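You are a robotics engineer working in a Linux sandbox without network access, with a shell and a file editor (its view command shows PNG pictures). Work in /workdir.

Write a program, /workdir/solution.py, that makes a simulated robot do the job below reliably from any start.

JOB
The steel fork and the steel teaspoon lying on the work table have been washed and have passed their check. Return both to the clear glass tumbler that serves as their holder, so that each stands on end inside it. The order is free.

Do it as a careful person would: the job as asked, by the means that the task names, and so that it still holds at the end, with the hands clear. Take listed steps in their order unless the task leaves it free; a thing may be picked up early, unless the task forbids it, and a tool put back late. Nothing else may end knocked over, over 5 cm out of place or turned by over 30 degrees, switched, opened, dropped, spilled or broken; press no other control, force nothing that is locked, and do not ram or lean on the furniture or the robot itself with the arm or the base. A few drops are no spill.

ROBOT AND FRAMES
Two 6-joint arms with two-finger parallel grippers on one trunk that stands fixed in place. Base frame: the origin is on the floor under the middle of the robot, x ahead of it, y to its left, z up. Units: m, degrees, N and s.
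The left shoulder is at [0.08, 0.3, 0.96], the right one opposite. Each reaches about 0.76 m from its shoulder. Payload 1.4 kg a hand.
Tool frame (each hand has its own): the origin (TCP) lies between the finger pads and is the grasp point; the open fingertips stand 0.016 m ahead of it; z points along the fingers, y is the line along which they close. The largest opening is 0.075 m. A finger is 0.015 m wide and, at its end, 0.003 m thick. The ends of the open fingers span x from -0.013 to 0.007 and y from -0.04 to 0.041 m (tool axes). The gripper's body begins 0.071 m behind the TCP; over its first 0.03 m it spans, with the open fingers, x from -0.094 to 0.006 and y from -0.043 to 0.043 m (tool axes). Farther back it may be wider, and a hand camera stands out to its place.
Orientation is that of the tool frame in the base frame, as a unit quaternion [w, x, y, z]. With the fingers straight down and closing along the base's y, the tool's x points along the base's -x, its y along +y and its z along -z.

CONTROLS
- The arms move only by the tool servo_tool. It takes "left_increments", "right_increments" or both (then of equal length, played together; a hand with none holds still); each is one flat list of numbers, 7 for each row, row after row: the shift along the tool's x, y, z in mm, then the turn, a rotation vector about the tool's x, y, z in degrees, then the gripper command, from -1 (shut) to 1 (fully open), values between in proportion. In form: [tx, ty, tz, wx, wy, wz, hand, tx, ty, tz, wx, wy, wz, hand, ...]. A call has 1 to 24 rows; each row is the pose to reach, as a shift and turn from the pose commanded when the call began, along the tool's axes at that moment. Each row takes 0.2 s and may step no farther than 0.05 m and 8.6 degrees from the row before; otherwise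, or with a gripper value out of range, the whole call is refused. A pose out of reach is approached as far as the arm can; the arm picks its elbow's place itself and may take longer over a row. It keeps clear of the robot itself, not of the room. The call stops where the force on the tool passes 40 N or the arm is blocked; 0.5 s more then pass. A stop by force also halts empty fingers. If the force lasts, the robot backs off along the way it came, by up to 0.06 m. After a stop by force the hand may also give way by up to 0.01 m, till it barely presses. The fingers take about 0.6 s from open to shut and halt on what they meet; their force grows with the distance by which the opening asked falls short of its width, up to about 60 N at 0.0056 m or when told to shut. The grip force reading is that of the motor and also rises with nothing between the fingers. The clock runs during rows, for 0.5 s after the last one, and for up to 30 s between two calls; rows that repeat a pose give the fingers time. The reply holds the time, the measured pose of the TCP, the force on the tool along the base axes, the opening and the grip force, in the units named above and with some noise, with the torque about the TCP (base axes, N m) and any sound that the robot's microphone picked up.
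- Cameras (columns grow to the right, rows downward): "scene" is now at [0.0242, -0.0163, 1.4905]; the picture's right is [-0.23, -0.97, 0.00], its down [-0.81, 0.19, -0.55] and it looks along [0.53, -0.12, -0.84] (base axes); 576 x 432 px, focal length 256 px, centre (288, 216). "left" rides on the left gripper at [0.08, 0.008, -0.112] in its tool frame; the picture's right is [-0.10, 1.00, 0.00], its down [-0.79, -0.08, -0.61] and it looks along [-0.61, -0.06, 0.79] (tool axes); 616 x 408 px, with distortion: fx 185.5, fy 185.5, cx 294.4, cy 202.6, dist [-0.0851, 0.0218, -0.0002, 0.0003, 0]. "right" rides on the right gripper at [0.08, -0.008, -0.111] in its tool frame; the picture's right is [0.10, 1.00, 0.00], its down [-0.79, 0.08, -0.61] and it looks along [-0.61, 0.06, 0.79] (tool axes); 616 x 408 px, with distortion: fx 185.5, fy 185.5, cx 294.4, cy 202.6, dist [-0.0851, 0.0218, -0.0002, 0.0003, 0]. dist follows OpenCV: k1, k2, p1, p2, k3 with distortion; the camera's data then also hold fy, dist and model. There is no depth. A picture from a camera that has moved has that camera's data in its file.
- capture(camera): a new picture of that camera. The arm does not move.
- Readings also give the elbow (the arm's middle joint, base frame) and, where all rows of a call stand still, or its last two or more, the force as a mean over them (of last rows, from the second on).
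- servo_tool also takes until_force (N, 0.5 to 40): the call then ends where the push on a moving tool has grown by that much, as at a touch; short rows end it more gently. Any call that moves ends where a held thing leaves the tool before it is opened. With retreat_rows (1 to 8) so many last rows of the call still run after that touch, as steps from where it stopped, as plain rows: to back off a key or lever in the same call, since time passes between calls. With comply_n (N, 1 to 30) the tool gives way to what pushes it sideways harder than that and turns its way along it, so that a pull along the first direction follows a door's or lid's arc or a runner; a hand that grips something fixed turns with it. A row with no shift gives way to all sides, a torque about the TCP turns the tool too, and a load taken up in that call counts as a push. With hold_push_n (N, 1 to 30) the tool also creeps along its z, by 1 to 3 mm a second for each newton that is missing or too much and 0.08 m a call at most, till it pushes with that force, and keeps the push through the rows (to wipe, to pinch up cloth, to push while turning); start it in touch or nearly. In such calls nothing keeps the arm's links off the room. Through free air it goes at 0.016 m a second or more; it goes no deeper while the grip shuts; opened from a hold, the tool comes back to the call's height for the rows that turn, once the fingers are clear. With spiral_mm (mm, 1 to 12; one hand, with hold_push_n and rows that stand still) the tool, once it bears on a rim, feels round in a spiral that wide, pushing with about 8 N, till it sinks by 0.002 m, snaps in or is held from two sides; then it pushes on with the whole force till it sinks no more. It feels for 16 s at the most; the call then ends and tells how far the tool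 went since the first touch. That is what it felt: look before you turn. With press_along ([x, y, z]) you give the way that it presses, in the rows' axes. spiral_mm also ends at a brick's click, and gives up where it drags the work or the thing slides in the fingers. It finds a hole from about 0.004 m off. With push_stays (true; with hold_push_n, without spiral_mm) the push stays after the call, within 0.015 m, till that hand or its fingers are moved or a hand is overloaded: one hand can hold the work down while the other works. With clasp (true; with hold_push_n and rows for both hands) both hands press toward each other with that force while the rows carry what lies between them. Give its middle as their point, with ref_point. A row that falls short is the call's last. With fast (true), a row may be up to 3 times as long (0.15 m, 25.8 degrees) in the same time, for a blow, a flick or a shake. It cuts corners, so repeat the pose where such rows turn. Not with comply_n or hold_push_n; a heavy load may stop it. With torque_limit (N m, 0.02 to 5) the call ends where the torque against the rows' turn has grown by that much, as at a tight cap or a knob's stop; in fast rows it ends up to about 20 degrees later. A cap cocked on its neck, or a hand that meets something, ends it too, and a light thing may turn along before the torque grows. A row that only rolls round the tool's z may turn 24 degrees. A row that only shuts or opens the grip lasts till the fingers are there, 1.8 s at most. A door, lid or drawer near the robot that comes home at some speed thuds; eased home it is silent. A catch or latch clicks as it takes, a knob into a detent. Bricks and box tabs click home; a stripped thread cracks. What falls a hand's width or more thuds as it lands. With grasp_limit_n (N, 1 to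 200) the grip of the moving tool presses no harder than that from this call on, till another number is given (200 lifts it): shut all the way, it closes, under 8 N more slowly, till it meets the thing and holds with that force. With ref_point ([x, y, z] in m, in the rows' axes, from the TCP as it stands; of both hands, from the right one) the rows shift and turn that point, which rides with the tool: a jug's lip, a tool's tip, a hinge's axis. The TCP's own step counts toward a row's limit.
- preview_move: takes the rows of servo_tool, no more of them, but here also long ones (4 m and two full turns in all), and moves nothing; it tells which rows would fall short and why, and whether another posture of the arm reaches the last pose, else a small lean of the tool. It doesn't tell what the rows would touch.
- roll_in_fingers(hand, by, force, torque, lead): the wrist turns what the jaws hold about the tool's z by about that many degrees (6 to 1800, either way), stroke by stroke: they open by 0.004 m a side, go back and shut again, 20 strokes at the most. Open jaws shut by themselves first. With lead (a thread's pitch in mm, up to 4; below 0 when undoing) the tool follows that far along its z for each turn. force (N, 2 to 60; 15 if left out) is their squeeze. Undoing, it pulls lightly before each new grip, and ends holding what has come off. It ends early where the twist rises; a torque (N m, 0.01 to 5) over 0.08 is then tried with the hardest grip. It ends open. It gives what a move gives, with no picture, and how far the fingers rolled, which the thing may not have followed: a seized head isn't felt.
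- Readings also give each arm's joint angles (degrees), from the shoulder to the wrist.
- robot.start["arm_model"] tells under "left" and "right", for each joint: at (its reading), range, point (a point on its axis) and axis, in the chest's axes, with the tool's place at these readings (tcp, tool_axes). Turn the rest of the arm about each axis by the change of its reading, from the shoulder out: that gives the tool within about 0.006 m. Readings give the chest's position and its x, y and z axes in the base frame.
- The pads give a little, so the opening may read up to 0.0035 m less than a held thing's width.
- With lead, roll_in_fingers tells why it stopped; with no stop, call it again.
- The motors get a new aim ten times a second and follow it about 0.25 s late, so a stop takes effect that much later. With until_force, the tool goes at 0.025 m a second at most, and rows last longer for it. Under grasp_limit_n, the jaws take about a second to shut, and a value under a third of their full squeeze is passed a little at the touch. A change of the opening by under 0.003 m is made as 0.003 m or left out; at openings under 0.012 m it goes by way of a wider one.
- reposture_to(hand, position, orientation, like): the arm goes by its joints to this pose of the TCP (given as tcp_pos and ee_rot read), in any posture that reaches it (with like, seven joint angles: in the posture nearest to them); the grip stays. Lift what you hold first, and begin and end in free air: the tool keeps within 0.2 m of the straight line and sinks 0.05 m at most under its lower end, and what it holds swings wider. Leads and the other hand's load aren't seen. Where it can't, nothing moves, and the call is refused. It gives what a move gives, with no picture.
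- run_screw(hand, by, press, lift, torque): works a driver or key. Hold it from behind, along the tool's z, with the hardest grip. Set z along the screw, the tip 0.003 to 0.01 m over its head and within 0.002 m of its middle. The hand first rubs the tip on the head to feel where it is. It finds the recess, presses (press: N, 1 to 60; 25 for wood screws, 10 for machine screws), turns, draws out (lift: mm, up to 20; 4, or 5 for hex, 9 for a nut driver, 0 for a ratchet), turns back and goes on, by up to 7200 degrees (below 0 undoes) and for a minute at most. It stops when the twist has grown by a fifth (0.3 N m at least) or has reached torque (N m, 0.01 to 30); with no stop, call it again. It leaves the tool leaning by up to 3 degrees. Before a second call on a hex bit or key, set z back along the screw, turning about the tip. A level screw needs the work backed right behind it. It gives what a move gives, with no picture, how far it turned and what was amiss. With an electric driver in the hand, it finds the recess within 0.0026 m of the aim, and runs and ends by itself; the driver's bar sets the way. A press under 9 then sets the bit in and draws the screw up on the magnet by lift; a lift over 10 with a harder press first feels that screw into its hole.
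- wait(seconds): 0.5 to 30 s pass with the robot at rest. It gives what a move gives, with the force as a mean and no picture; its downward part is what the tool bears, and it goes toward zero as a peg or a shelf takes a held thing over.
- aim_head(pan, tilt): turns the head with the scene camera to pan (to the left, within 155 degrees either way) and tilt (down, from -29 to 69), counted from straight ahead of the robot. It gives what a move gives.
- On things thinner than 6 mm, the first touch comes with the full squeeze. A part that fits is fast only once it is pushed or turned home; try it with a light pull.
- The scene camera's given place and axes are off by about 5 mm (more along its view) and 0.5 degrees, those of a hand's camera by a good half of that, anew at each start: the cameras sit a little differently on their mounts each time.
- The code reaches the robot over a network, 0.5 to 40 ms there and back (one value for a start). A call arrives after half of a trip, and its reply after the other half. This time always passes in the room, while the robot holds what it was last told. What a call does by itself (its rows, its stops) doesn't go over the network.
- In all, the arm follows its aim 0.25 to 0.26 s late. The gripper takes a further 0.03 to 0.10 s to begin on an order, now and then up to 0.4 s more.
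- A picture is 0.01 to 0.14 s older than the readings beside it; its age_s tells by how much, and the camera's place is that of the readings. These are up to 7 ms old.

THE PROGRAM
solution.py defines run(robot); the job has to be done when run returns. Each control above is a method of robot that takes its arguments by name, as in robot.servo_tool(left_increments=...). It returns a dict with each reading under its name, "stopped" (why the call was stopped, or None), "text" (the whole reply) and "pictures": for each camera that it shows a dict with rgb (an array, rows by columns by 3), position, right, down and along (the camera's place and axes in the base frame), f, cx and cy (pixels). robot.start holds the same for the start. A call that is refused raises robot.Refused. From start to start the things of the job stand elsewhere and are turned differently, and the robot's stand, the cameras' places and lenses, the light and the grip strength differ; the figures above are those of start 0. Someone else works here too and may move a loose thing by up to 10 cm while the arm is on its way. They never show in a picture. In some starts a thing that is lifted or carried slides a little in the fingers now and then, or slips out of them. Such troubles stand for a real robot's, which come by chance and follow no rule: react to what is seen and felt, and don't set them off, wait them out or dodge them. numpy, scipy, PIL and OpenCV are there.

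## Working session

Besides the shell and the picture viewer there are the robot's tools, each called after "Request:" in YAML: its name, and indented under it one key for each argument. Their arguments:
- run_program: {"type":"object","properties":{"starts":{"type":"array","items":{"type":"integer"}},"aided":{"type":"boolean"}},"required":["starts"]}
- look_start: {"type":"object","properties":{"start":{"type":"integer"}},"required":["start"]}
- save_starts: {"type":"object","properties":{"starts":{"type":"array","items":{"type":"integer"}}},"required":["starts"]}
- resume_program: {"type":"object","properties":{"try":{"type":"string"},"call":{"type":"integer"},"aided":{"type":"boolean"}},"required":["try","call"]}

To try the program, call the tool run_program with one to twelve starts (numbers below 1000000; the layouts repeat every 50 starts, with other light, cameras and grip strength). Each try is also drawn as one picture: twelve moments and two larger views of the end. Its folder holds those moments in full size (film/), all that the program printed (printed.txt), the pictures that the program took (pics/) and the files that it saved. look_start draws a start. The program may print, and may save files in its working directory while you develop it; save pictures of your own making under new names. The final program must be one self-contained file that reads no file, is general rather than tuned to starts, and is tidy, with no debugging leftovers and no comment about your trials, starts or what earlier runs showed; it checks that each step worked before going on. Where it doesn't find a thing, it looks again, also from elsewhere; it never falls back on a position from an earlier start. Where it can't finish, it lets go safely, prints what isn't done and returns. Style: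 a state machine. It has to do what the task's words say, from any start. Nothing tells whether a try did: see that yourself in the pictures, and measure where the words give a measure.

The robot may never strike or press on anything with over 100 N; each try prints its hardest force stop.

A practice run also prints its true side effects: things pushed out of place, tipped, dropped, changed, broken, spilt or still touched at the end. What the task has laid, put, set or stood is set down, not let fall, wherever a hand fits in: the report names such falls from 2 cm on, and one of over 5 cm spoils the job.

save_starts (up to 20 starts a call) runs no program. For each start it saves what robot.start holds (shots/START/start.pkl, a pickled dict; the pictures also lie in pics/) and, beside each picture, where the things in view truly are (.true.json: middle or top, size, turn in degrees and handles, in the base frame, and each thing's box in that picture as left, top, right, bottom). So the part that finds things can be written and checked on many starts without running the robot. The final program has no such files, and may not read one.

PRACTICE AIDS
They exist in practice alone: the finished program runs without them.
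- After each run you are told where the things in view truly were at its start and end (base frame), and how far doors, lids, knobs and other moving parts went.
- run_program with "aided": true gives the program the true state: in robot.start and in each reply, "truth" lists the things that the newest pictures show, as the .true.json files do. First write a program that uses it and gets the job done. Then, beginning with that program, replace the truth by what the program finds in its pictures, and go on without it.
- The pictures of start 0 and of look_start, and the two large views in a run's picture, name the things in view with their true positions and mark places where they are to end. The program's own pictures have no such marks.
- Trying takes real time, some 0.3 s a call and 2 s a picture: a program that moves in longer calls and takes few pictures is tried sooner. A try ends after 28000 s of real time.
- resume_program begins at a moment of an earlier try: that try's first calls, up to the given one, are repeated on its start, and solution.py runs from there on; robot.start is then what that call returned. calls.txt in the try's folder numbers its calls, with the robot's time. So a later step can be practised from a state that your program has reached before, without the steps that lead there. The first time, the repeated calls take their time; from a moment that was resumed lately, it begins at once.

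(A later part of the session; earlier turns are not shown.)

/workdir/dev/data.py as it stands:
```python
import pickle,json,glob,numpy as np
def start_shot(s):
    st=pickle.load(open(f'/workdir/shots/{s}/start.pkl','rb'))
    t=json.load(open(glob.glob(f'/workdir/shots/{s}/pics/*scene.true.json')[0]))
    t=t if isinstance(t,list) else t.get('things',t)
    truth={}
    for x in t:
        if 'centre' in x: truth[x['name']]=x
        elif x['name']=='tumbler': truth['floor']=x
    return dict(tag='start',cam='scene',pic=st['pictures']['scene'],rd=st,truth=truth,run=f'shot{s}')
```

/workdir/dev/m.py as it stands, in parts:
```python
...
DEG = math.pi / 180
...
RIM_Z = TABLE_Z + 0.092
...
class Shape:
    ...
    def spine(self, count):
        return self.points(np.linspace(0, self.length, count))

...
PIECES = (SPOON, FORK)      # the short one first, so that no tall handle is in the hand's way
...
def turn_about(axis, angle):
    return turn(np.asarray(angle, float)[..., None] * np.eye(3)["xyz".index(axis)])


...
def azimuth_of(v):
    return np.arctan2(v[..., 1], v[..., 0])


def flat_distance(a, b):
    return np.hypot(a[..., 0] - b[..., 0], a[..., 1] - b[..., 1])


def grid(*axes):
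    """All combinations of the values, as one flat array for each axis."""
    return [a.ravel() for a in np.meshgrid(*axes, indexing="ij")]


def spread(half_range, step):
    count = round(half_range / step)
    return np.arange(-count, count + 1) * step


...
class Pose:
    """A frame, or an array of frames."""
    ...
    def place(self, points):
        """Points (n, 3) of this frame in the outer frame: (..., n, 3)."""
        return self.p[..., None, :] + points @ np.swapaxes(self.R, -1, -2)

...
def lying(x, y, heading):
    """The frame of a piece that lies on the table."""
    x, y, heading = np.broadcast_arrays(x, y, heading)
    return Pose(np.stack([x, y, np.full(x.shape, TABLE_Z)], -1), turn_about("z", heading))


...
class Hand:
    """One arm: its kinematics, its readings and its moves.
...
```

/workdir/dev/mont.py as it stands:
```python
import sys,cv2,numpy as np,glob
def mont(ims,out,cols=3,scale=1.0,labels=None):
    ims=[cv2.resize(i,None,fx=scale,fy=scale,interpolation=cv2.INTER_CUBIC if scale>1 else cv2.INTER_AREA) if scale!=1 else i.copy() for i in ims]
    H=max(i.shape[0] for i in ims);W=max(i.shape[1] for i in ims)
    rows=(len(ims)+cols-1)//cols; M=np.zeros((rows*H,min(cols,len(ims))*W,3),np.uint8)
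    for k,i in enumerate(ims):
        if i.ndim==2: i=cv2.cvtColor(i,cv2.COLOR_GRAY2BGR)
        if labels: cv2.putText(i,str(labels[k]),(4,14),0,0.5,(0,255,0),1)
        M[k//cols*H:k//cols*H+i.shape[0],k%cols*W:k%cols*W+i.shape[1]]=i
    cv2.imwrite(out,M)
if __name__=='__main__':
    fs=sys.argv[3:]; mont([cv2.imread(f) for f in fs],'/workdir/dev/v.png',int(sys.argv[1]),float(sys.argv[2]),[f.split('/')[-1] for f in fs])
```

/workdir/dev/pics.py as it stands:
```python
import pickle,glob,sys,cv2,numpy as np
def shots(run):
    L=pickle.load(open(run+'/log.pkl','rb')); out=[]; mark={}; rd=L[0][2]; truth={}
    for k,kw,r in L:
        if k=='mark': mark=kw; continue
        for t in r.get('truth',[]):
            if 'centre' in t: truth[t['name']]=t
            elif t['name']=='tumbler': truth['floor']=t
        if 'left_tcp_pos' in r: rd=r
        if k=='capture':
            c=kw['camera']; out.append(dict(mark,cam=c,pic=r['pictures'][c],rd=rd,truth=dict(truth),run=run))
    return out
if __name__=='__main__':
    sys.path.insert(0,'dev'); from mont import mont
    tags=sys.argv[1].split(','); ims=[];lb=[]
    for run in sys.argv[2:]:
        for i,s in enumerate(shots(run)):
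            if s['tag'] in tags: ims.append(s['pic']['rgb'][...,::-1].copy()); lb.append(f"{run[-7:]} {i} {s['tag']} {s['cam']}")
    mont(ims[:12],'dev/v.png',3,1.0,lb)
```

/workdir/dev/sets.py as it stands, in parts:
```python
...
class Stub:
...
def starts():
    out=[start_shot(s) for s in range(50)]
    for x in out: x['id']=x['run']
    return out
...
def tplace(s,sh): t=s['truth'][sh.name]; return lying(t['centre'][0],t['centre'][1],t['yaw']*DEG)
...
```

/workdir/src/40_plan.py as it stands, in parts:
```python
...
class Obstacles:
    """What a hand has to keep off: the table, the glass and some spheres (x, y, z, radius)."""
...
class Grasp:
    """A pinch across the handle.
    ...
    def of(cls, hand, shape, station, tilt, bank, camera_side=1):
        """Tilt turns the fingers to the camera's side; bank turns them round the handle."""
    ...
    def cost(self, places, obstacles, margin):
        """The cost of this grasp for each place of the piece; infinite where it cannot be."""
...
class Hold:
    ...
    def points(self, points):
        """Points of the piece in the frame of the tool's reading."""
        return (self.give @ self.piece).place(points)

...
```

```bash
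cd /workdir; head -70 runs/021_start90/trace.txt; cat runs/021_start90/printed.txt | head
```

```text
rise call 0 t 0   
survey call 2 t 4   
    look scene call 6 
      find_rim 0.88 [-6  6]
      find_lying teaspoon 0.80 at [0.624 0.05  0.907] hd -79 err [-5  6  0] yaw -79.0 tilt 0 z [0.9, 0.914]
      find_lying fork 0.85 at [0.437 0.312 0.911] hd 3 err [-4  6  0] yaw 3.0 tilt 0 z [0.9, 0.922]
      find_lying teaspoon 0.80 at [0.624 0.05  0.907] hd -79 err [-5  6  0] yaw -79.0 tilt 0 z [0.9, 0.914]
plan call 6 t 11   
      grasp left z [ 0.34  0.47 -0.81] side -1 lay (array([0.46, 0.09, 0.9 ]), -90) 2.8s
approach call 6 t 11   
    look left call 9 
      find_near teaspoon 0.48 at [0.661 0.022 0.911] hd -69 err [-9 15  4] yaw -73.0 tilt 9 z [0.897, 0.917]
plan call 9 t 21   
  SETBACK Setback('no hand can get at the teaspoon')
recover call 9 t 21   
survey call 9 t 21   
    look scene call 13 
      find_rim 0.89 [-6  6]
      find_lying teaspoon 0.80 at [0.665 0.013 0.907] hd -73 err [-7  8  0] yaw -73.0 tilt 0 z [0.9, 0.914]
      find_lying fork 0.84 at [0.437 0.312 0.911] hd 3 err [-4  6  0] yaw 3.0 tilt 0 z [0.9, 0.922]
      find_lying teaspoon 0.80 at [0.665 0.013 0.907] hd -73 err [-7  8  0] yaw -73.0 tilt 0 z [0.9, 0.914]
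plan call 13 t 32   
  SETBACK Setback('no hand can get at the teaspoon')
recover call 13 t 32   
survey call 13 t 32   
    look scene call 15 
      find_rim 0.89 [-6  6]
      find_lying teaspoon 0.80 at [0.665 0.013 0.907] hd -73 err [-7  8  0] yaw -73.0 tilt 0 z [0.9, 0.914]
      find_lying fork 0.84 at [0.437 0.312 0.911] hd 3 err [-4  6  0] yaw 3.0 tilt 0 z [0.9, 0.922]
      find_lying teaspoon 0.80 at [0.665 0.013 0.907] hd -73 err [-7  8  0] yaw -73.0 tilt 0 z [0.9, 0.914]
plan call 15 t 36   
  SETBACK Setback('no hand can get at the teaspoon')
recover call 15 t 36   
survey call 15 t 36   
    look scene call 17 
      find_rim 0.89 [-6  6]
      find_lying teaspoon 0.80 at [0.665 0.013 0.907] hd -73 err [-7  8  0] yaw -73.0 tilt 0 z [0.9, 0.914]
      find_lying fork 0.84 at [0.436 0.311 0.911] hd 3 err [-5  6  0] yaw 3.0 tilt 0 z [0.9, 0.922]
      find_lying teaspoon 0.80 at [0.665 0.013 0.907] hd -73 err [-7  8  0] yaw -73.0 tilt 0 z [0.9, 0.914]
plan call 17 t 39   
  SETBACK Setback('no hand can get at the teaspoon')
recover call 17 t 39   
survey call 17 t 39   
    look scene call 19 
      find_rim 0.89 [-6  6]
      find_lying teaspoon 0.80 at [0.665 0.013 0.907] hd -73 err [-7  8  0] yaw -73.0 tilt 0 z [0.9, 0.914]
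      find_lying fork 0.84 at [0.436 0.312 0.911] hd 3 err [-5  6  0] yaw 3.0 tilt 0 z [0.9, 0.922]
      find_lying teaspoon 0.80 at [0.665 0.013 0.907] hd -73 err [-7  8  0] yaw -73.0 tilt 0 z [0.9, 0.914]
plan call 19 t 43   
  SETBACK Setback('no hand can get at the teaspoon')
recover call 19 t 43   
survey call 19 t 43   
    look scene call 21 
      find_rim 0.89 [-6  6]
      find_lying teaspoon 0.80 at [0.665 0.013 0.907] hd -73 err [-7  8  0] yaw -73.0 tilt 0 z [0.9, 0.914]
      find_lying fork 0.84 at [0.436 0.312 0.911] hd 3 err [-5  6  0] yaw 3.0 tilt 0 z [0.9, 0.922]
      find_lying teaspoon 0.80 at [0.665 0.013 0.907] hd -73 err [-7  8  0] yaw -73.0 tilt 0 z [0.9, 0.914]
plan call 21 t 47   
  SETBACK Setback('no hand can get at the teaspoon')
recover call 21 t 47   
survey call 21 t 47   
    look scene call 23 
      find_rim 0.89 [-6  6]
      find_lying teaspoon 0.80 at [0.665 0.013 0.907] hd -73 err [-7  8  0] yaw -73.0 tilt 0 z [0.9, 0.914]
      find_lying fork 0.83 at [0.436 0.312 0.911] hd 3 err [-5  6  0] yaw 3.0 tilt 0 z [0.9, 0.922]
      find_lying teaspoon 0.80 at [0.665 0.013 0.907] hd -73 err [-7  8  0] yaw -73.0 tilt 0 z [0.9, 0.914]
plan call 23 t 51   
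  SETBACK Setback('no hand can get at the teaspoon')
recover call 23 t 51   
survey call 23 t 51   
Setback in step 'plan': no hand can get at the teaspoon
Setback in step 'plan': no hand can get at the teaspoon
Setback in step 'plan': no hand can get at the teaspoon
Setback in step 'plan': no hand can get at the teaspoon
Setback in step 'plan': no hand can get at the teaspoon
Setback in step 'plan': no hand can get at the teaspoon
Setback in step 'plan': no hand can get at the teaspoon
Setback in step 'plan': no hand can get at the teaspoon
Setback in step 'plan': no hand can get at the teaspoon
Setback in step 'plan': no hand can get at the teaspoon
```

View /workdir/runs/021_start83/pics/163_left.png

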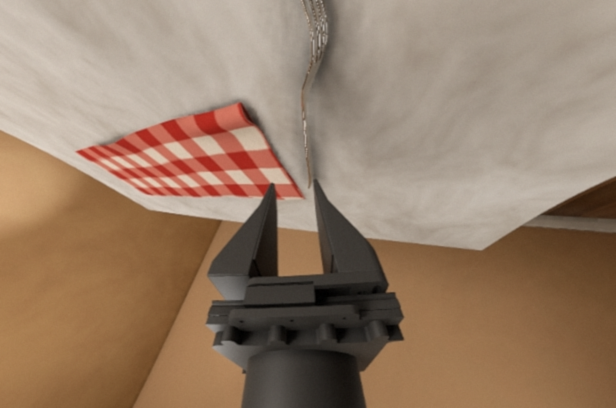

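View /workdir/runs/021_start83/pics/148_left.png

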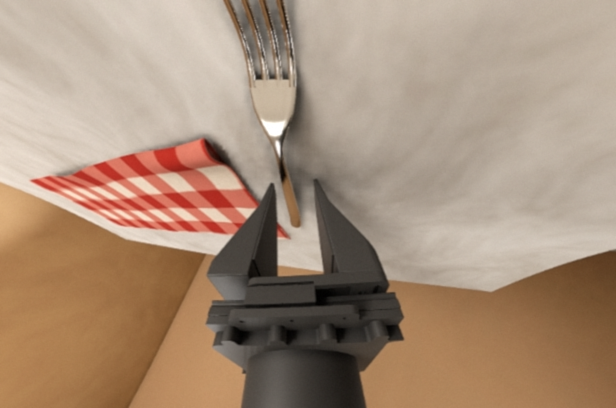

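```bash
cd /workdir; sed -n 100,135p runs/021_start83/calls_log.txt | cut -c1-330; grep -h "rolled" runs/0*/trace.txt | wc -l; grep -l "rolled" runs/0*/trace.txt
```

```text
100 left 20 189.9 [0.5551, 0.2139, 0.9523] [4.3, -0.9, 3.1] 0.0304 0.0 None [] [('f', [0.563, 0.193, 0.911], -102.0, 0, [0.9, 0.922]), ('t', [0.761, -0.024, 0.967], -149.0, 54, [0.907, 1.028])] [0.749, -0.029, 0.912]
101 capture {'camera': 'left'}
102 left 5 192.7 [0.5484, 0.2147, 0.9366] [0.0, 0.9, -1.8] 0.0304 0.0 None [] [('f', [0.563, 0.193, 0.911], -102.0, 0, [0.9, 0.922]), ('t', [0.761, -0.024, 0.967], -149.0, 54, [0.907, 1.028])] [0.749, -0.029, 0.912]
103 left 4 194.0 [0.5488, 0.2146, 0.9475] [-5.9, 1.4, -3.1] 0.0304 0.1 None [] [('f', [0.563, 0.193, 0.911], -102.0, 0, [0.9, 0.922]), ('t', [0.761, -0.024, 0.967], -149.0, 54, [0.907, 1.028])] [0.749, -0.029, 0.912]
104 left 14 197.4 [0.5468, 0.2144, 0.9172] [1.1, 0.7, -0.2] 0.0304 0.0 None [] [('f', [0.563, 0.193, 0.911], -102.0, 0, [0.9, 0.922]), ('t', [0.761, -0.024, 0.967], -149.0, 54, [0.907, 1.028])] [0.749, -0.029, 0.912]
105 left 2 198.3 [0.5471, 0.2144, 0.9154] [5.9, -1.6, 1.6] 0.0304 0.1 None [] [('f', [0.563, 0.193, 0.911], -102.0, 0, [0.9, 0.922]), ('t', [0.761, -0.024, 0.967], -149.0, 54, [0.907, 1.028])] [0.749, -0.029, 0.912]
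106 left 2 199.2 [0.5471, 0.2143, 0.9149] [8.0, -1.2, 4.1] 0.0304 0.2 None [] [('f', [0.563, 0.193, 0.911], -102.0, 0, [0.9, 0.922]), ('t', [0.761, -0.024, 0.967], -149.0, 54, [0.907, 1.028])] [0.749, -0.029, 0.912]
107 left 2 200.2 [0.5472, 0.2142, 0.9146] [5.9, -1.4, 4.2] 0.0304 0.0 None [] [('f', [0.563, 0.193, 0.911], -102.0, 0, [0.9, 0.922]), ('t', [0.761, -0.024, 0.967], -149.0, 54, [0.907, 1.028])] [0.749, -0.029, 0.912]
108 left 2 201.1 [0.5472, 0.2143, 0.9141] [5.6, -0.6, 6.1] 0.0304 0.1 None [] [('f', [0.563, 0.193, 0.911], -102.0, 0, [0.9, 0.922]), ('t', [0.761, -0.024, 0.967], -149.0, 54, [0.907, 1.028])] [0.749, -0.029, 0.912]
109 left 2 202.0 [0.5475, 0.2143, 0.9143] [-0.5, -1.1, 2.6] 0.0304 0.0 None [] [('f', [0.563, 0.193, 0.911], -102.0, 0, [0.9, 0.922]), ('t', [0.761, -0.024, 0.967], -149.0, 54, [0.907, 1.028])] [0.749, -0.029, 0.912]
110 capture {'camera': 'left'}
111 left 9 205.7 [0.5471, 0.2135, 0.9478] [-5.9, 0.9, -1.3] 0.0304 0.1 None [] [('f', [0.564, 0.193, 0.911], -102.0, 0, [0.9, 0.922]), ('t', [0.761, -0.024, 0.967], -149.0, 54, [0.907, 1.028])] [0.749, -0.029, 0.912]
112 left 9 208.0 [0.5609, 0.2152, 0.9529] [6.2, -0.8, 3.0] 0.0304 0.0 None [] [('f', [0.564, 0.193, 0.911], -102.0, 0, [0.9, 0.922]), ('t', [0.761, -0.024, 0.967], -149.0, 54, [0.907, 1.028])] [0.749, -0.029, 0.912]
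113 left 2 208.9 [0.562, 0.2181, 0.9485] [0.8, -0.2, 1.5] 0.0304 0.1 None [] [('f', [0.564, 0.193, 0.911], -102.0, 0, [0.9, 0.922]), ('t', [0.761, -0.024, 0.967], -149.0, 54, [0.907, 1.028])] [0.749, -0.029, 0.912]
114 left 12 211.9 [0.5608, 0.2172, 0.9292] [4.2, -1.4, 2.8] 0.0304 0.2 None [] [('f', [0.564, 0.193, 0.911], -102.0, 0, [0.9, 0.922]), ('t', [0.761, -0.024, 0.967], -149.0, 54, [0.907, 1.028])] [0.749, -0.029, 0.912]
115 left 2 212.8 [0.5618, 0.217, 0.9248] [6.4, -2.4, 2.8] 0.0304 0.0 None [] [('f', [0.564, 0.193, 0.911], -102.0, 0, [0.9, 0.922]), ('t', [0.761, -0.024, 0.967], -149.0, 54, [0.907, 1.028])] [0.749, -0.029, 0.912]
116 left 2 213.7 [0.5609, 0.2171, 0.9191] [-0.4, -0.9, 1.3] 0.0304 0.0 None [] [('f', [0.564, 0.193, 0.911], -102.0, 0, [0.9, 0.922]), ('t', [0.761, -0.024, 0.967], -149.0, 54, [0.907, 1.028])] [0.749, -0.029, 0.912]
117 left 2 214.7 [0.562, 0.2172, 0.9162] [4.1, -1.0, 1.9] 0.0304 0.1 None [] [('f', [0.564, 0.193, 0.911], -102.0, 0, [0.9, 0.922]), ('t', [0.761, -0.024, 0.967], -149.0, 54, [0.907, 1.028])] [0.749, -0.029, 0.912]
118 left 2 215.6 [0.561, 0.2172, 0.9137] [4.2, -1.8, 4.5] 0.0304 0.3 None [] [('f', [0.564, 0.193, 0.911], -102.0, 0, [0.9, 0.922]), ('t', [0.761, -0.024, 0.967], -149.0, 54, [0.907, 1.028])] [0.749, -0.029, 0.912]
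119 left 2 216.5 [0.5609, 0.2174, 0.9135] [5.3, -0.6, 6.3] 0.0304 0.6 None [] [('f', [0.564, 0.193, 0.911], -102.0, 0, [0.9, 0.922]), ('t', [0.761, -0.024, 0.967], -149.0, 54, [0.907, 1.028])] [0.749, -0.029, 0.912]
120 left 2 217.5 [0.5617, 0.2171, 0.9139] [-7.9, 1.6, -2.3] 0.0304 0.1 None [] [('f', [0.564, 0.193, 0.911], -102.0, 0, [0.9, 0.922]), ('t', [0.761, -0.024, 0.967], -149.0, 54, [0.907, 1.028])] [0.749, -0.029, 0.912]
121 capture {'camera': 'left'}
122 left 5 221.1 [0.5613, 0.2172, 0.912] [1.3, 0.7, 1.7] 0.0076 32.7 None [] [('f', [0.557, 0.194, 0.911], -103.0, 1, [0.9, 0.922]), ('t', [0.761, -0.024, 0.967], -149.0, 54, [0.907, 1.028])] [0.749, -0.029, 0.912]
123 left 13 224.3 [0.5603, 0.2175, 0.9409] [6.4, -0.9, 0.3] 0.002 31.0 None [] [('f', [0.554, 0.194, 0.925], -107.0, 76, [0.901, 0.948]), ('t', [0.761, -0.024, 0.967], -149.0, 54, [0.907, 1.028])] [0.749, -0.029, 0.912]
124 left 1 225.1 [0.5602, 0.2175, 0.9408] [5.7, -0.6, 0.9] 0.002 30.9 None [] [('f', [0.554, 0.194, 0.925], -107.0, 76, [0.901, 0.948]), ('t', [0.761, -0.024, 0.967], -149.0, 54, [0.907, 1.028])] [0.749, -0.029, 0.912]
125 left 12 228.0 [0.5615, 0.2168, 0.9217] [1.2, 0.1, 0.7] 0.002 30.0 None [] [('f', [0.56, 0.193, 0.912], -108.0, 80, [0.893, 0.93]), ('t', [0.761, -0.024, 0.967], -149.0, 54, [0.907, 1.028])] [0.749, -0.029, 0.912]
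126 left 2 228.9 [0.5608, 0.2171, 0.9213] [5.3, -1.4, 4.4] 0.002 30.1 None [] [('f', [0.56, 0.193, 0.912], -108.0, 80, [0.893, 0.93]), ('t', [0.761, -0.024, 0.967], -149.0, 54, [0.907, 1.028])] [0.749, -0.029, 0.912]
127 left 2 229.9 [0.5612, 0.2172, 0.9209] [4.9, -0.7, 5.3] 0.0016 30.0 None [] [('f', [0.56, 0.193, 0.911], -108.0, 81, [0.893, 0.93]), ('t', [0.761, -0.024, 0.967], -149.0, 54, [0.907, 1.028])] [0.749, -0.029, 0.912]
128 left 4 231.4 [0.5616, 0.2179, 0.9183] [1.8, -1.8, 1.9] 0.024 0.1 None [] [('f', [0.564, 0.192, 0.909], -107.0, 99, [0.89, 0.928]), ('t', [0.761, -0.024, 0.967], -149.0, 54, [0.907, 1.028])] [0.749, -0.029, 0.912]
129 left 12 234.3 [0.561, 0.218, 0.9392] [3.4, -2.1, 0.5] 0.024 0.0 None [] [('f', [0.564, 0.192, 0.909], -107.0, 99, [0.89, 0.928]), ('t', [0.761, -0.024, 0.967], -149.0, 54, [0.907, 1.028])] [0.749, -0.029, 0.912]
130 left 21 239.1 [0.2397, 0.5155, 1.0753] [-1.1, -3.4, -3.2] 0.024 0.0 None [] [('f', [0.564, 0.192, 0.909], -107.0, 99, [0.89, 0.928]), ('t', [0.761, -0.024, 0.967], -149.0, 54, [0.907, 1.028])] [0.749, -0.029, 0.912]
131 aim_head {'pan': 0, 'tilt': 48}
132 capture {'camera': 'scene'}
133 left 19 246.1 [0.5545, 0.2119, 0.9536] [-0.5, 0.5, 1.4] 0.0296 0.0 None [] [('f', [0.564, 0.192, 0.909], -107.0, 99, [0.89, 0.928]), ('t', [0.761, -0.024, 0.967], -149.0, 54, [0.907, 1.028])] [0.749, -0.029, 0.912]
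134 capture {'camera': 'left'}
135 left 19 251.7 [0.2387, 0.5151, 1.0756] [0.1, -2.4, -2.6] 0.0296 0.0 None [] [('f', [0.564, 0.192, 0.909], -107.0, 99, [0.89, 0.928]), ('t', [0.761, -0.024, 0.967], -149.0, 54, [0.907, 1.028])] [0.749, -0.029, 0.912]
7
runs/015_start58/trace.txt
runs/018_start58/trace.txt
runs/020_start71/trace.txt
runs/021_start83/trace.txt
runs/021_start84/trace.txt
runs/021_start93/trace.txt
```

```bash
cd /workdir; echo "lying with big tilt:"; grep -H "find_lying" runs/0*/trace.txt | python -c "
import sys,re
seen=set()
for l in sys.stdin:
    m=re.search(r'(runs/\S+?)/.*find_lying (\w+).*tilt (\d+) z \[([\d.]+), ([\d.]+)\]',l)
    if m and int(m[3])>15 and float(m[5])<0.95 and (m[1],m[2],m[3]) not in seen: seen.add((m[1],m[2],m[3])); print(m.groups())
"; for r in 015_start58 018_start58 020_start71 021_start84 021_start93; do echo $r; grep -B12 "rolled" runs/$r/trace.txt | grep -E "grasp|rolled"; done; cat dev/t37.py; cat dev/slips.py; cat dev/sum2.sh
```

```text
lying with big tilt:
('runs/015_start58', 'teaspoon', '18', '0.896', '0.919')
('runs/015_start70', 'teaspoon', '18', '0.896', '0.919')
('runs/015_start86', 'teaspoon', '18', '0.896', '0.919')
('runs/018_start91', 'teaspoon', '18', '0.896', '0.919')
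('runs/019_start56', 'teaspoon', '18', '0.896', '0.919')
('runs/019_start59', 'teaspoon', '18', '0.896', '0.919')
('runs/019_start65', 'teaspoon', '18', '0.896', '0.919')
('runs/020_start67', 'teaspoon', '18', '0.896', '0.919')
('runs/020_start68', 'teaspoon', '18', '0.896', '0.919')
('runs/021_start81', 'teaspoon', '18', '0.896', '0.919')
('runs/021_start83', 'fork', '99', '0.89', '0.928')
('runs/021_start84', 'teaspoon', '18', '0.896', '0.919')
('runs/021_start93', 'teaspoon', '18', '0.896', '0.919')
015_start58
      grasp right z [-0.12  0.14 -0.98] side 1 lay None 0.0s
  SETBACK Setback('the teaspoon has rolled in the fingers')
018_start58
      grasp right z [-0.12  0.14 -0.98] side 1 lay None 0.0s
  SETBACK Setback('the teaspoon has rolled in the fingers')
020_start71
      grasp right z [-0.12  0.   -0.99] side 1 lay None 0.0s
  SETBACK Setback('the teaspoon has rolled in the fingers')
021_start84
      grasp left z [-0.01  0.14 -0.99] side 1 lay None 0.0s
  SETBACK Setback('the teaspoon has rolled in the fingers')
      grasp left z [-0.12  0.14 -0.98] side 1 lay None 0.0s
  SETBACK Setback('the teaspoon has rolled in the fingers')
021_start93
      grasp right z [-0.12  0.14 -0.98] side 1 lay None 0.0s
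  SETBACK Setback('the teaspoon has rolled in the fingers')
from sets import *
st=pickle.load(open('/workdir/shots/0/start.pkl','rb'))
hands=[Hand(Stub(st),n) for n in('left','right')]
rng=np.random.default_rng(0); S=starts()
def test(sh,tilts,banks,stations,name):
    G=[Grasp.of(h,sh,s,t*DEG,b*DEG,side) for h in hands for s in stations for side in(1,-1) for t in tilts for b in banks]
    bad=[];n=0;rng=np.random.default_rng(0)
    for s in S:
        tp=tplace(s,sh); g=np.r_[s['truth']['floor']['top'][:2],RIM_Z]
        a=rng.uniform(0,math.tau,60); d=rng.uniform(0.05,0.1,60)
        pl=lying(tp.p[0]+0.006+d*np.cos(a),tp.p[1]+d*np.sin(a),azimuth_of(tp.R[:,0]))
        pl=pl[flat_distance(pl.place(sh.spine(9)),g).min(-1)>0.06]; n+=len(pl.p)
        ok=np.min([k.cost(pl,Obstacles(g,[]),0.001) for k in G],0)<np.inf
        bad+=[(p[:2].round(2).tolist(),round(azimuth_of(R[:,0])/DEG),round(float(flat_distance(p,g)),2)) for p,R in zip(pl.p[~ok],pl.R[~ok])]
    print(sh.name,name,len(bad),n,bad[::max(1,len(bad)//8)])
for sh in PIECES:
    test(sh,(-40,-30,-20,-10,0,12,24),spread(40,10),[sh.carry_at],'now')
    test(sh,(-50,-40,-30,-20,-10,0,12,24),spread(50,10),[sh.carry_at],'steeper')
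    test(sh,(-50,-40,-30,-20,-10,0,12,24),spread(50,10),[sh.carry_at-0.014,sh.carry_at,sh.stand_at],'more')
import pickle,glob,sys,os,numpy as np
for run in sys.argv[1:]:
    if not os.path.exists(run+'/log.pkl'): continue
    L=[e for e in pickle.load(open(run+'/log.pkl','rb')) if e[0]!='mark']; tclose=None; T={}
    for i,(k,kw,r) in enumerate(L):
        for t in r.get('truth',[]):
            if 'centre' in t: T[t['name']]=t
        if 'grasp_limit_n' in kw: tclose=r['time']; before={n:T[n]['centre'] for n in('fork','teaspoon') if n in T}
        if k=='servo_tool' and r['stopped'] and 'left the tool' in r['stopped']:
            h='left' if 'left_increments' in kw else 'right'
            T2=dict(T)
            for k2,_,r2 in L[i:i+12]:
                for t in r2.get('truth',[]):
                    if 'centre' in t: T2[t['name']]=t
                if k2=='capture': break
            n=max(before,key=lambda n:np.linalg.norm(np.subtract(before[n],T2[n]['centre'])))
            print(run[5:],i,n,f"{r['time']-tclose:.1f}s tcp",np.round(r[h+'_tcp_pos'],2),'from',before[n][:2],'landed',T2[n]['centre'],T2[n]['tilt'],r.get('heard'))
for d in "$@"; do python - "$d" <<'Q'
import re,sys
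d=sys.argv[1]; t=open(d+'/trace.txt').read()
f=lambda p: re.findall(p,t)
print(d[5:],'near',' '.join(x[1:] for x in f(r'find_near \w+ (\S+)')),'| rim',' '.join(x[1:] for x in f(r'sight_rim (\S+)')),'| rel',[(g,e.split(),z) for g,e,z in f(r'release call \d+ t \d+ gap (\S+) true-model\S+ \[(.*?)\] z \[(\S+),')].__repr__().replace("'",''),'| scouts',len(f('\nscout')),'| stand',' '.join(x for x in f(r'find_standing \w+ (\S+)')[-3:]))
Q
done
```

```bash
cd /workdir; cat > dev/moves.py <<'E'
import pickle,glob,sys,os,numpy as np
seen=set()
for run in sorted(glob.glob('runs/0*')):
    if not os.path.exists(run+'/log.pkl'): continue
    try: L=[e for e in pickle.load(open(run+'/log.pkl','rb')) if e[0]!='mark']
    except Exception as e: continue
    T={}; touched=False
    for i,(k,kw,r) in enumerate(L):
        for t in r.get('truth',[]) if isinstance(r,dict) else []:
            n=t['name']
            if n in('fork','teaspoon','tumbler'):
                c=np.array(t.get('centre',t.get('top')))
                key=n+('c' if 'centre' in t else 't')
                if key in T and np.linalg.norm((c-T[key][0])[:2])>0.025 and abs(c[2]-T[key][0][2])<0.004 and i-T[key][2]<3:
                    near=min(np.linalg.norm(np.array(r[h+'_tcp_pos'])-c) for h in('left','right')) if 'left_tcp_pos' in r else 9
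                    w=min(r.get('left_width',1),r.get('right_width',1))
                    if w>0.015 and (run[9:],n) not in seen:
                        seen.add((run[9:],n))
                        sh=min(np.linalg.norm(c[:2]-[0.08,s*0.3]) for s in(1,-1)); sh0=min(np.linalg.norm(T[key][0][:2]-[0.08,s*0.3]) for s in(1,-1))
                        print(run[5:],i,n,T[key][0][:2],T[key][1],'->',c[:2],t.get('yaw'),'d %.3f'%np.linalg.norm((c-T[key][0])[:2]),'shoulder %.3f -> %.3f'%(sh0,sh))
                T[key]=(c,t.get('yaw'),i)
E
python dev/moves.py; cat dev/sets.py; cd dev; python - <<'E'
from sets import *
S=starts()
for sh in PIECES:
    P=np.array([tplace(s,sh).p[:2] for s in S]); d=np.min([np.linalg.norm(P-[0.08,k*0.3],axis=1) for k in(1,-1)],0)
    print(sh.name,len(S),P.min(0),P.max(0),np.sort(d)[-12:].round(3))
E
```

```text
import sys,glob,pickle,os; sys.path.insert(0,'/workdir/dev')
from pics import shots
from data import start_shot
from mont import mont
from m import *
np.set_printoptions(precision=4,suppress=True,linewidth=200)
class Stub:
    def __init__(s,rd): s.start=rd
def hand_of(s,name=None): return Hand(Stub(s['rd']),name or s['cam'])
def all_shots(pat='runs/*'):
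    out=[]
    for run in sorted(glob.glob('/workdir/'+pat)):
        if os.path.exists(run+'/log.pkl'):
            try: S=shots(run)
            except Exception as e: continue
            for i,x in enumerate(S):
                if 'tag' in x: x['id']=f"{run.split('/')[-1].replace('_start','s')}:{i}"; out.append(x)
    return out
def starts():
    out=[start_shot(s) for s in range(50)]
    for x in out: x['id']=x['run']
    return out
SH={'fork':FORK,'teaspoon':SPOON}
def tplace(s,sh): t=s['truth'][sh.name]; return lying(t['centre'][0],t['centre'][1],t['yaw']*DEG)
def is_lying(s,sh): t=s['truth'].get(sh.name); return t and t['foot_top_z'][1]<0.93 and t['foot_top_z'][0]<0.903
def grey(a,k=1): return np.clip(a*k*255,0,255).astype(np.uint8)
def draw(im,v,pts,col,k=1,off=(0,0)):
    p=((v.pixels(pts)+0.5-off)*k*16).astype(np.int32); cv2.polylines(im,[p],False,col,1,cv2.LINE_AA,4)
def outl(sh,pl):
    o=sh.outline(40); return pl.place(np.r_[o[:,0],o[::-1,2],o[:1,0]])
teaspoon 50 [ 0.327 -0.286] [0.629 0.044] [0.511 0.513 0.519 0.526 0.529 0.534 0.535 0.537 0.549 0.555 0.563 0.606]
fork 50 [ 0.342 -0.1  ] [0.611 0.333] [0.457 0.464 0.464 0.465 0.468 0.469 0.472 0.477 0.482 0.495 0.532 0.54 ]Traceback (most recent call last):
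  File "/workdir/dev/moves.py", line 8, in <module>
    for i,(k,kw,r) in enumerate(L):
          ^^^^^^^^
ValueError: not enough values to unpack (expected 3, got 2)
```

```bash
cd /workdir; sed -i 's/    T={}; touched=False/    T={}; L=[e for e in L if len(e)==3]/' dev/moves.py; python dev/moves.py
```

```text
011_start2 6 teaspoon [ 0.374 -0.081] 108.0 -> [ 0.384 -0.159] 109.0 d 0.079 shoulder 0.367 -> 0.335
012_start35 6 teaspoon [ 0.468 -0.189] -68.0 -> [ 0.444 -0.097] -66.0 d 0.095 shoulder 0.404 -> 0.417
013_start1 8 teaspoon [ 0.408 -0.141] -43.0 -> [ 0.417 -0.2  ] -49.0 d 0.060 shoulder 0.365 -> 0.352
013_start5 70 fork [0.444 0.033] -49.0 -> [0.4  0.11] -47.0 d 0.089 shoulder 0.451 -> 0.372
014_start50 7 teaspoon [ 0.413 -0.211] -147.0 -> [ 0.44  -0.254] -138.0 d 0.051 shoulder 0.345 -> 0.363
014_start57 7 teaspoon [ 0.573 -0.238] -71.0 -> [ 0.555 -0.285] -76.0 d 0.050 shoulder 0.497 -> 0.475
015_start55 69 fork [0.442 0.03 ] -50.0 -> [0.454 0.112] -48.0 d 0.083 shoulder 0.452 -> 0.419
015_start70 7 teaspoon [ 0.466 -0.061] 0.0 -> [ 0.476 -0.122] 3.0 d 0.062 shoulder 0.454 -> 0.434
018_start58 31 teaspoon [ 0.527 -0.146] -81.0 -> [ 0.503 -0.156] -81.0 d 0.026 shoulder 0.473 -> 0.447
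019_start51 38 fork [0.469 0.033] 19.0 -> [0.552 0.06 ] 19.0 d 0.087 shoulder 0.472 -> 0.530
019_start52 5 teaspoon [ 0.374 -0.078] 108.0 -> [ 0.355 -0.155] 105.0 d 0.079 shoulder 0.368 -> 0.311
019_start56 5 teaspoon [ 0.4   -0.217] 83.0 -> [ 0.335 -0.228] 81.0 d 0.066 shoulder 0.331 -> 0.265
019_start59 27 teaspoon [ 0.46  -0.121] 104.0 -> [ 0.474 -0.202] 103.0 d 0.082 shoulder 0.420 -> 0.406
019_start61 5 teaspoon [ 0.398 -0.055] 159.0 -> [ 0.443 -0.142] 159.0 d 0.098 shoulder 0.401 -> 0.396
019_start62 7 teaspoon [ 0.509 -0.023] 127.0 -> [0.594 0.004] 120.0 d 0.089 shoulder 0.511 -> 0.593
019_start63 5 teaspoon [0.525 0.004] -84.0 -> [0.517 0.075] -84.0 d 0.071 shoulder 0.534 -> 0.492
019_start65 7 teaspoon [ 0.595 -0.109] 42.0 -> [ 0.645 -0.04 ] 43.0 d 0.085 shoulder 0.549 -> 0.622
019_start66 7 teaspoon [ 0.438 -0.217] 113.0 -> [ 0.465 -0.281] 113.0 d 0.069 shoulder 0.367 -> 0.385
020_start67 22 teaspoon [ 0.429 -0.147] 79.0 -> [ 0.471 -0.116] 74.0 d 0.052 shoulder 0.381 -> 0.432
020_start72 7 teaspoon [ 0.532 -0.255] 83.0 -> [ 0.548 -0.188] 82.0 d 0.069 shoulder 0.454 -> 0.481
020_start75 35 fork [0.413 0.244] 142.0 -> [0.387 0.171] 143.0 d 0.077 shoulder 0.338 -> 0.333
020_start76 36 fork [0.382 0.09 ] 41.0 -> [0.459 0.069] 38.0 d 0.080 shoulder 0.368 -> 0.444
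020_start77 5 teaspoon [ 0.479 -0.144] 124.0 -> [ 0.48  -0.216] 122.0 d 0.072 shoulder 0.428 -> 0.409
020_start79 7 teaspoon [ 0.446 -0.126] -144.0 -> [ 0.493 -0.184] -144.0 d 0.075 shoulder 0.405 -> 0.429
021_start81 63 fork [0.517 0.141] -75.0 -> [0.549 0.209] -74.0 d 0.075 shoulder 0.465 -> 0.478
021_start85 36 fork [0.429 0.15 ] -2.0 -> [0.401 0.064] -23.0 d 0.090 shoulder 0.380 -> 0.398
021_start90 8 teaspoon [0.629 0.044] -79.0 -> [0.669 0.008] -73.0 d 0.054 shoulder 0.606 -> 0.657
```

```bash
cd /workdir/dev; cat > t40.py <<'E'
from sets import *
st=pickle.load(open('/workdir/shots/0/start.pkl','rb'))
hands=[Hand(Stub(st),n) for n in('left','right')]
def skewed(g,sh,k):
    c=sh.points(g.station); R=turn_about('z',k*DEG); P=Pose(c-R@c,R)
    return Grasp(g.hand,g.station,P@g.tool,g.awkwardness)
def test(sh,tilts,banks,stations,skews,name):
    G=[skewed(Grasp.of(h,sh,s,t*DEG,b*DEG,side),sh,k) for h in hands for s in stations for side in(1,-1) for t in tilts for b in banks for k in skews]
    xs=np.arange(0.6,0.8,0.005); out=[]
    hs=np.arange(0,181,10)
    x,h=grid(xs,hs*DEG); pl=lying(x,0*x,h)
    ok=(np.min([k.cost(pl,Obstacles(None,[]),0.002) for k in G],0)<np.inf).reshape(len(xs),-1)
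    print(f"{sh.name:9}{name:12}",' '.join(str(int(1000*xs[ok[:,i]].max())) for i in range(len(hs))))
T=(-40,-30,-20,-10,0,12,24); T2=(-60,-50,*T,36,48)
print(' '*21,' '.join(f'{h:3}' for h in np.arange(0,181,10)))
for sh in PIECES:
    c=sh.carry_at
    test(sh,T,spread(50,10),[c],[0],'now')
    test(sh,T2,spread(60,10),[c],[0],'steep')
    test(sh,T2,spread(50,10),[c-0.022,c,sh.stand_at],[0],'stations')
    test(sh,T,spread(50,10),[c],[0,-30,30],'skew30')
    test(sh,T2,spread(50,10),[c],[0,-30,30],'steep skew30')
    test(sh,T2,spread(30,10),[c],[0,-40,40],'b30 skew40')
    test(sh,T2,[0],[c,sh.length-0.02],[0,-40,40],'b0 end s40')
    test(sh,T2,spread(30,10),[c-0.022,c,sh.stand_at],[0,-40,40],'all')
E
python t40.py
```

```text
                        0  10  20  30  40  50  60  70  80  90 100 110 120 130 140 150 160 170 180
teaspoon now          660 665 665 660 640 655 665 665 660 650 650 655 650 640 635 650 655 650 645
teaspoon steep        680 680 670 670 680 680 675 665 660 650 650 655 660 665 660 650 655 665 665
teaspoon stations     700 700 695 695 700 700 695 680 675 655 660 665 675 680 680 670 675 680 680
teaspoon skew30       660 670 670 665 670 665 665 665 660 660 660 655 655 660 655 650 655 650 645
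teaspoon steep skew30 680 680 680 680 680 680 675 675 680 675 665 665 660 665 665 670 665 665 665
teaspoon b30 skew40   680 680 680 675 680 680 675 670 675 675 670 660 660 665 670 665 660 665 665
teaspoon b0 end s40   705 710 715 715 710 705 705 700 685 660 645 645 645 635 640 645 645 645 640
teaspoon all          700 700 700 700 700 700 695 685 690 690 680 670 675 680 685 680 680 685 680
fork     now          655 660 660 655 640 650 660 660 660 645 650 655 650 640 635 650 655 655 645
fork     steep        675 675 665 665 675 675 670 660 660 645 650 655 665 665 665 655 655 665 665
fork     stations     705 705 695 695 705 705 695 685 675 660 660 670 680 685 685 675 675 685 685
fork     skew30       655 665 665 660 665 660 660 660 660 660 660 655 650 655 655 650 655 655 650
fork     steep skew30 675 675 675 675 675 675 670 670 675 670 670 665 665 665 665 670 665 665 665
fork     b30 skew40   675 675 675 670 675 675 670 665 670 675 670 660 665 665 670 665 665 665 665
fork     b0 end s40   735 740 745 745 735 735 730 715 695 670 645 650 645 640 645 645 650 650 645
fork     all          705 705 705 705 705 705 695 690 690 690 680 670 680 685 685 680 685 685 685
```

```bash
cd /workdir/dev; cat > t41.py <<'E'
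from sets import *
st=pickle.load(open('/workdir/shots/0/start.pkl','rb'))
hands=[Hand(Stub(st),n) for n in('left','right')]
S=starts()
def skewed(g,sh,k):
    c=sh.points(g.station); R=turn_about('z',k*DEG); P=Pose(c-R@c,R)
    return Grasp(g.hand,g.station,P@g.tool,g.awkwardness)
def cases(sh):
    rng=np.random.default_rng(0); out=[]
    for s in S:
        tp=tplace(s,sh); g=np.r_[s['truth']['floor']['top'][:2],RIM_Z]; n=200
        a=rng.uniform(0,math.tau,n); d=rng.uniform(0.05,0.1,n)
        pl=lying(tp.p[0]+0.006+d*np.cos(a),tp.p[1]+d*np.sin(a),azimuth_of(tp.R[:,0])+rng.uniform(-9,9,n)*DEG)
        out.append((pl[flat_distance(pl.place(sh.spine(9)),g).min(-1)>0.055],g,s['id']))
    return out
def test(sh,C,tilts,banks,stations,skews,name):
    G=[skewed(Grasp.of(h,sh,s,t*DEG,b*DEG,side),sh,k) for h in hands for s in stations for side in(1,-1) for t in tilts for b in banks for k in skews]
    out=[]
    for pl,g,i in C:
        left=pl
        for k in sorted(G,key=lambda k:k.awkwardness):
            left=left[k.cost(left,Obstacles(g,[]),0.002)==np.inf]
            if not len(left.p): break
        if len(left.p): out.append((left,g,i))
    print(sh.name,name,sum(len(o[0].p) for o in out),[(o[2],len(o[0].p)) for o in out],flush=True); return out
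T=(-40,-30,-20,-10,0,12,24); T2=(-60,-50,*T,36,48)
for sh in PIECES:
    c=sh.carry_at; C=cases(sh); print(sum(len(o[0].p) for o in C))
    C=test(sh,C,T,spread(50,10),[c],[0],'now')
    test(sh,C,T2,spread(50,10),[c],[0],'steep')
    test(sh,C,T,spread(50,10),[c-0.022,c,sh.stand_at],[0],'stations')
    test(sh,C,T2,spread(50,10),[c-0.022,c,sh.stand_at],[0],'steep stations')
    test(sh,C,T2,spread(50,10),[c],[0,-30,30],'steep skew')
    test(sh,C,T2,spread(40,10),[c-0.022,c,sh.stand_at],[0,-30,30],'all')
E
python t41.py
```

```text
9705
teaspoon now 117 [('shot13', 1), ('shot21', 3), ('shot24', 2), ('shot31', 11), ('shot40', 55), ('shot47', 45)]
teaspoon steep 64 [('shot13', 1), ('shot21', 3), ('shot40', 55), ('shot47', 5)]
teaspoon stations 83 [('shot21', 1), ('shot31', 1), ('shot40', 52), ('shot47', 29)]
teaspoon steep stations 54 [('shot21', 1), ('shot40', 52), ('shot47', 1)]
teaspoon steep skew 40 [('shot21', 1), ('shot40', 36), ('shot47', 3)]
teaspoon all 30 [('shot21', 1), ('shot40', 29)]
9878
fork now 17 [('shot20', 17)]
fork steep 17 [('shot20', 17)]
fork stations 15 [('shot20', 15)]
fork steep stations 15 [('shot20', 15)]
fork steep skew 0 []
fork all 0 []
```

```bash
cd /workdir; python - <<'E'
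import glob,re
for f in sorted(glob.glob('runs/0[12]*/trace.txt')):
    g=None
    for l in open(f):
        if 'grasp ' in l: g=l.strip()
        if 'find_near' in l: n=l.split()[1]
        if l.startswith('lay call') and g and abs(float(re.search(r'z \[\s*(\S+)\s+(\S+)',g)[2]))>0.1: print(f[5:17],n,g[:48],l.split('gap')[1].strip())
E
cat dev/t25.py dev/t33.py; cat dev/mk.sh dev/build.sh
```

```text
015_start53/ teaspoon grasp right z [ 0.   -0.34 -0.94] side 1 lay (ar 2.1
015_start70/ fork grasp left z [ 0.    0.34 -0.94] side 1 lay (arr 6.9
015_start86/ teaspoon grasp right z [ 0.5   0.15 -0.85] side -1 lay (a 2.0
018_start80/ fork grasp left z [ 0.17  0.17 -0.97] side -1 lay (ar 6.4
018_start86/ teaspoon grasp right z [ 0.5   0.15 -0.85] side -1 lay (a 5.9
018_start91/ teaspoon grasp right z [ 0.17 -0.17 -0.97] side -1 lay (a 2.2
019_start51/ fork grasp left z [ 0.5  -0.15 -0.85] side -1 lay (ar 6.0
019_start59/ teaspoon grasp right z [-0.34 -0.16 -0.93] side 1 lay (ar 5.7
019_start59/ teaspoon grasp left z [ 0.    0.5  -0.87] side -1 lay (ar 2.0
019_start62/ teaspoon grasp left z [-0.64 -0.13 -0.75] side 1 lay (arr 5.1
019_start65/ teaspoon grasp right z [ 0.64 -0.26 -0.72] side -1 lay (a 2.0
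020_start65/ teaspoon grasp right z [ 0.64 -0.26 -0.72] side -1 lay (a 2.0
020_start67/ teaspoon grasp right z [ 0.17 -0.17 -0.97] side -1 lay (a 5.5
020_start68/ teaspoon grasp right z [ 0.5   0.15 -0.85] side -1 lay (a 5.2
020_start68/ teaspoon grasp right z [ 0.34  0.16 -0.93] side -1 lay (a 2.1
020_start68/ fork grasp left z [ 0.5  -0.15 -0.85] side -1 lay (ar 6.0
020_start68/ fork grasp left z [ 0.    0.17 -0.98] side 1 lay (arr 6.5
021_start81/ teaspoon grasp right z [-0.5   0.15 -0.85] side 1 lay (ar 5.5
021_start84/ teaspoon grasp right z [-0.17  0.17 -0.97] side 1 lay (ar 1.8
# cache of close-ups
from sets import *
S=[s for s in all_shots('runs/*') if s['tag'] in('approach','pinch') and 'places' in s and s.get('shape') in s['places']]
out=[]
for s in S:
    sh=SH[s['shape']]
    if not is_lying(s,sh): continue
    p,R=s['places'][s['shape']]
    out.append(dict(id=s['id'],tag=s['tag'],shape=s['shape'],cam=s['cam'],pic=s['pic'],rd={k:v for k,v in s['rd'].items() if k not in('pictures','text','truth')},truth=s['truth'],exp=(p,R),run=s['run']))
pickle.dump(out,open('close.pkl','wb')); print(len(out),len({s['run'] for s in out}))
for r in sorted({(s['run'],s['cam']) for s in out}):
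    s=[s for s in out if (s['run'],s['cam'])==r][0]
    v=View(s['pic']); v.hide_gripper(hand_of(s)); light=np.log(v.rgb)
    d=blurred(np.abs(blurred(light,0.7)-blurred(light,1.4)).max(-1),0.8)
    sp=table_spots(tplace(s,SH[s['shape']]).p,0.06,0.06,0.01); sp=sp[v.sample(v.visible,sp)>0]
    print(r[0][-10:],r[1][0],f"{np.median(v.sample(d,sp)):.4f}",end=' | ')
from t32 import *
def G(s):
    v,sh,exp,T=prep(s)
    if exp.R[:,0]@tplace(s,sh).R[:,0]<0: exp=Pose(exp.p,exp.R@turn_about('z',math.pi))
    if s['tag']=='pinch': exp=exp.moved((felt(s)-0.001)*UP)
    return T.find_near(sh,exp,s['tag']=='pinch'),T
V['G']=G
if __name__=='__main__':
    if len(sys.argv)>1: show(['G'],[int(a) for a in sys.argv[1].split(',')])
    else:
        go(['G']); R=np.load('res_G.npy')
        for i in np.argsort(R[:,0])[:24]: print(i,D[i]['id'],D[i]['tag'],D[i]['shape'],'present' if present(D[i]) else 'moved',R[i,:6].round(2))
cd /workdir; sh dev/build.sh; cat dev/m.py dev/spy2.py > solution.py; python -c "import ast;ast.parse(open('solution.py').read())"
cd /workdir; python - <<'P'
import glob
parts=[open(f).read().strip('\n') for f in sorted(glob.glob('src/*.py'))]
open('dev/m.py','w').write('\n\n\n'.join(parts)+'\n')
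P
```

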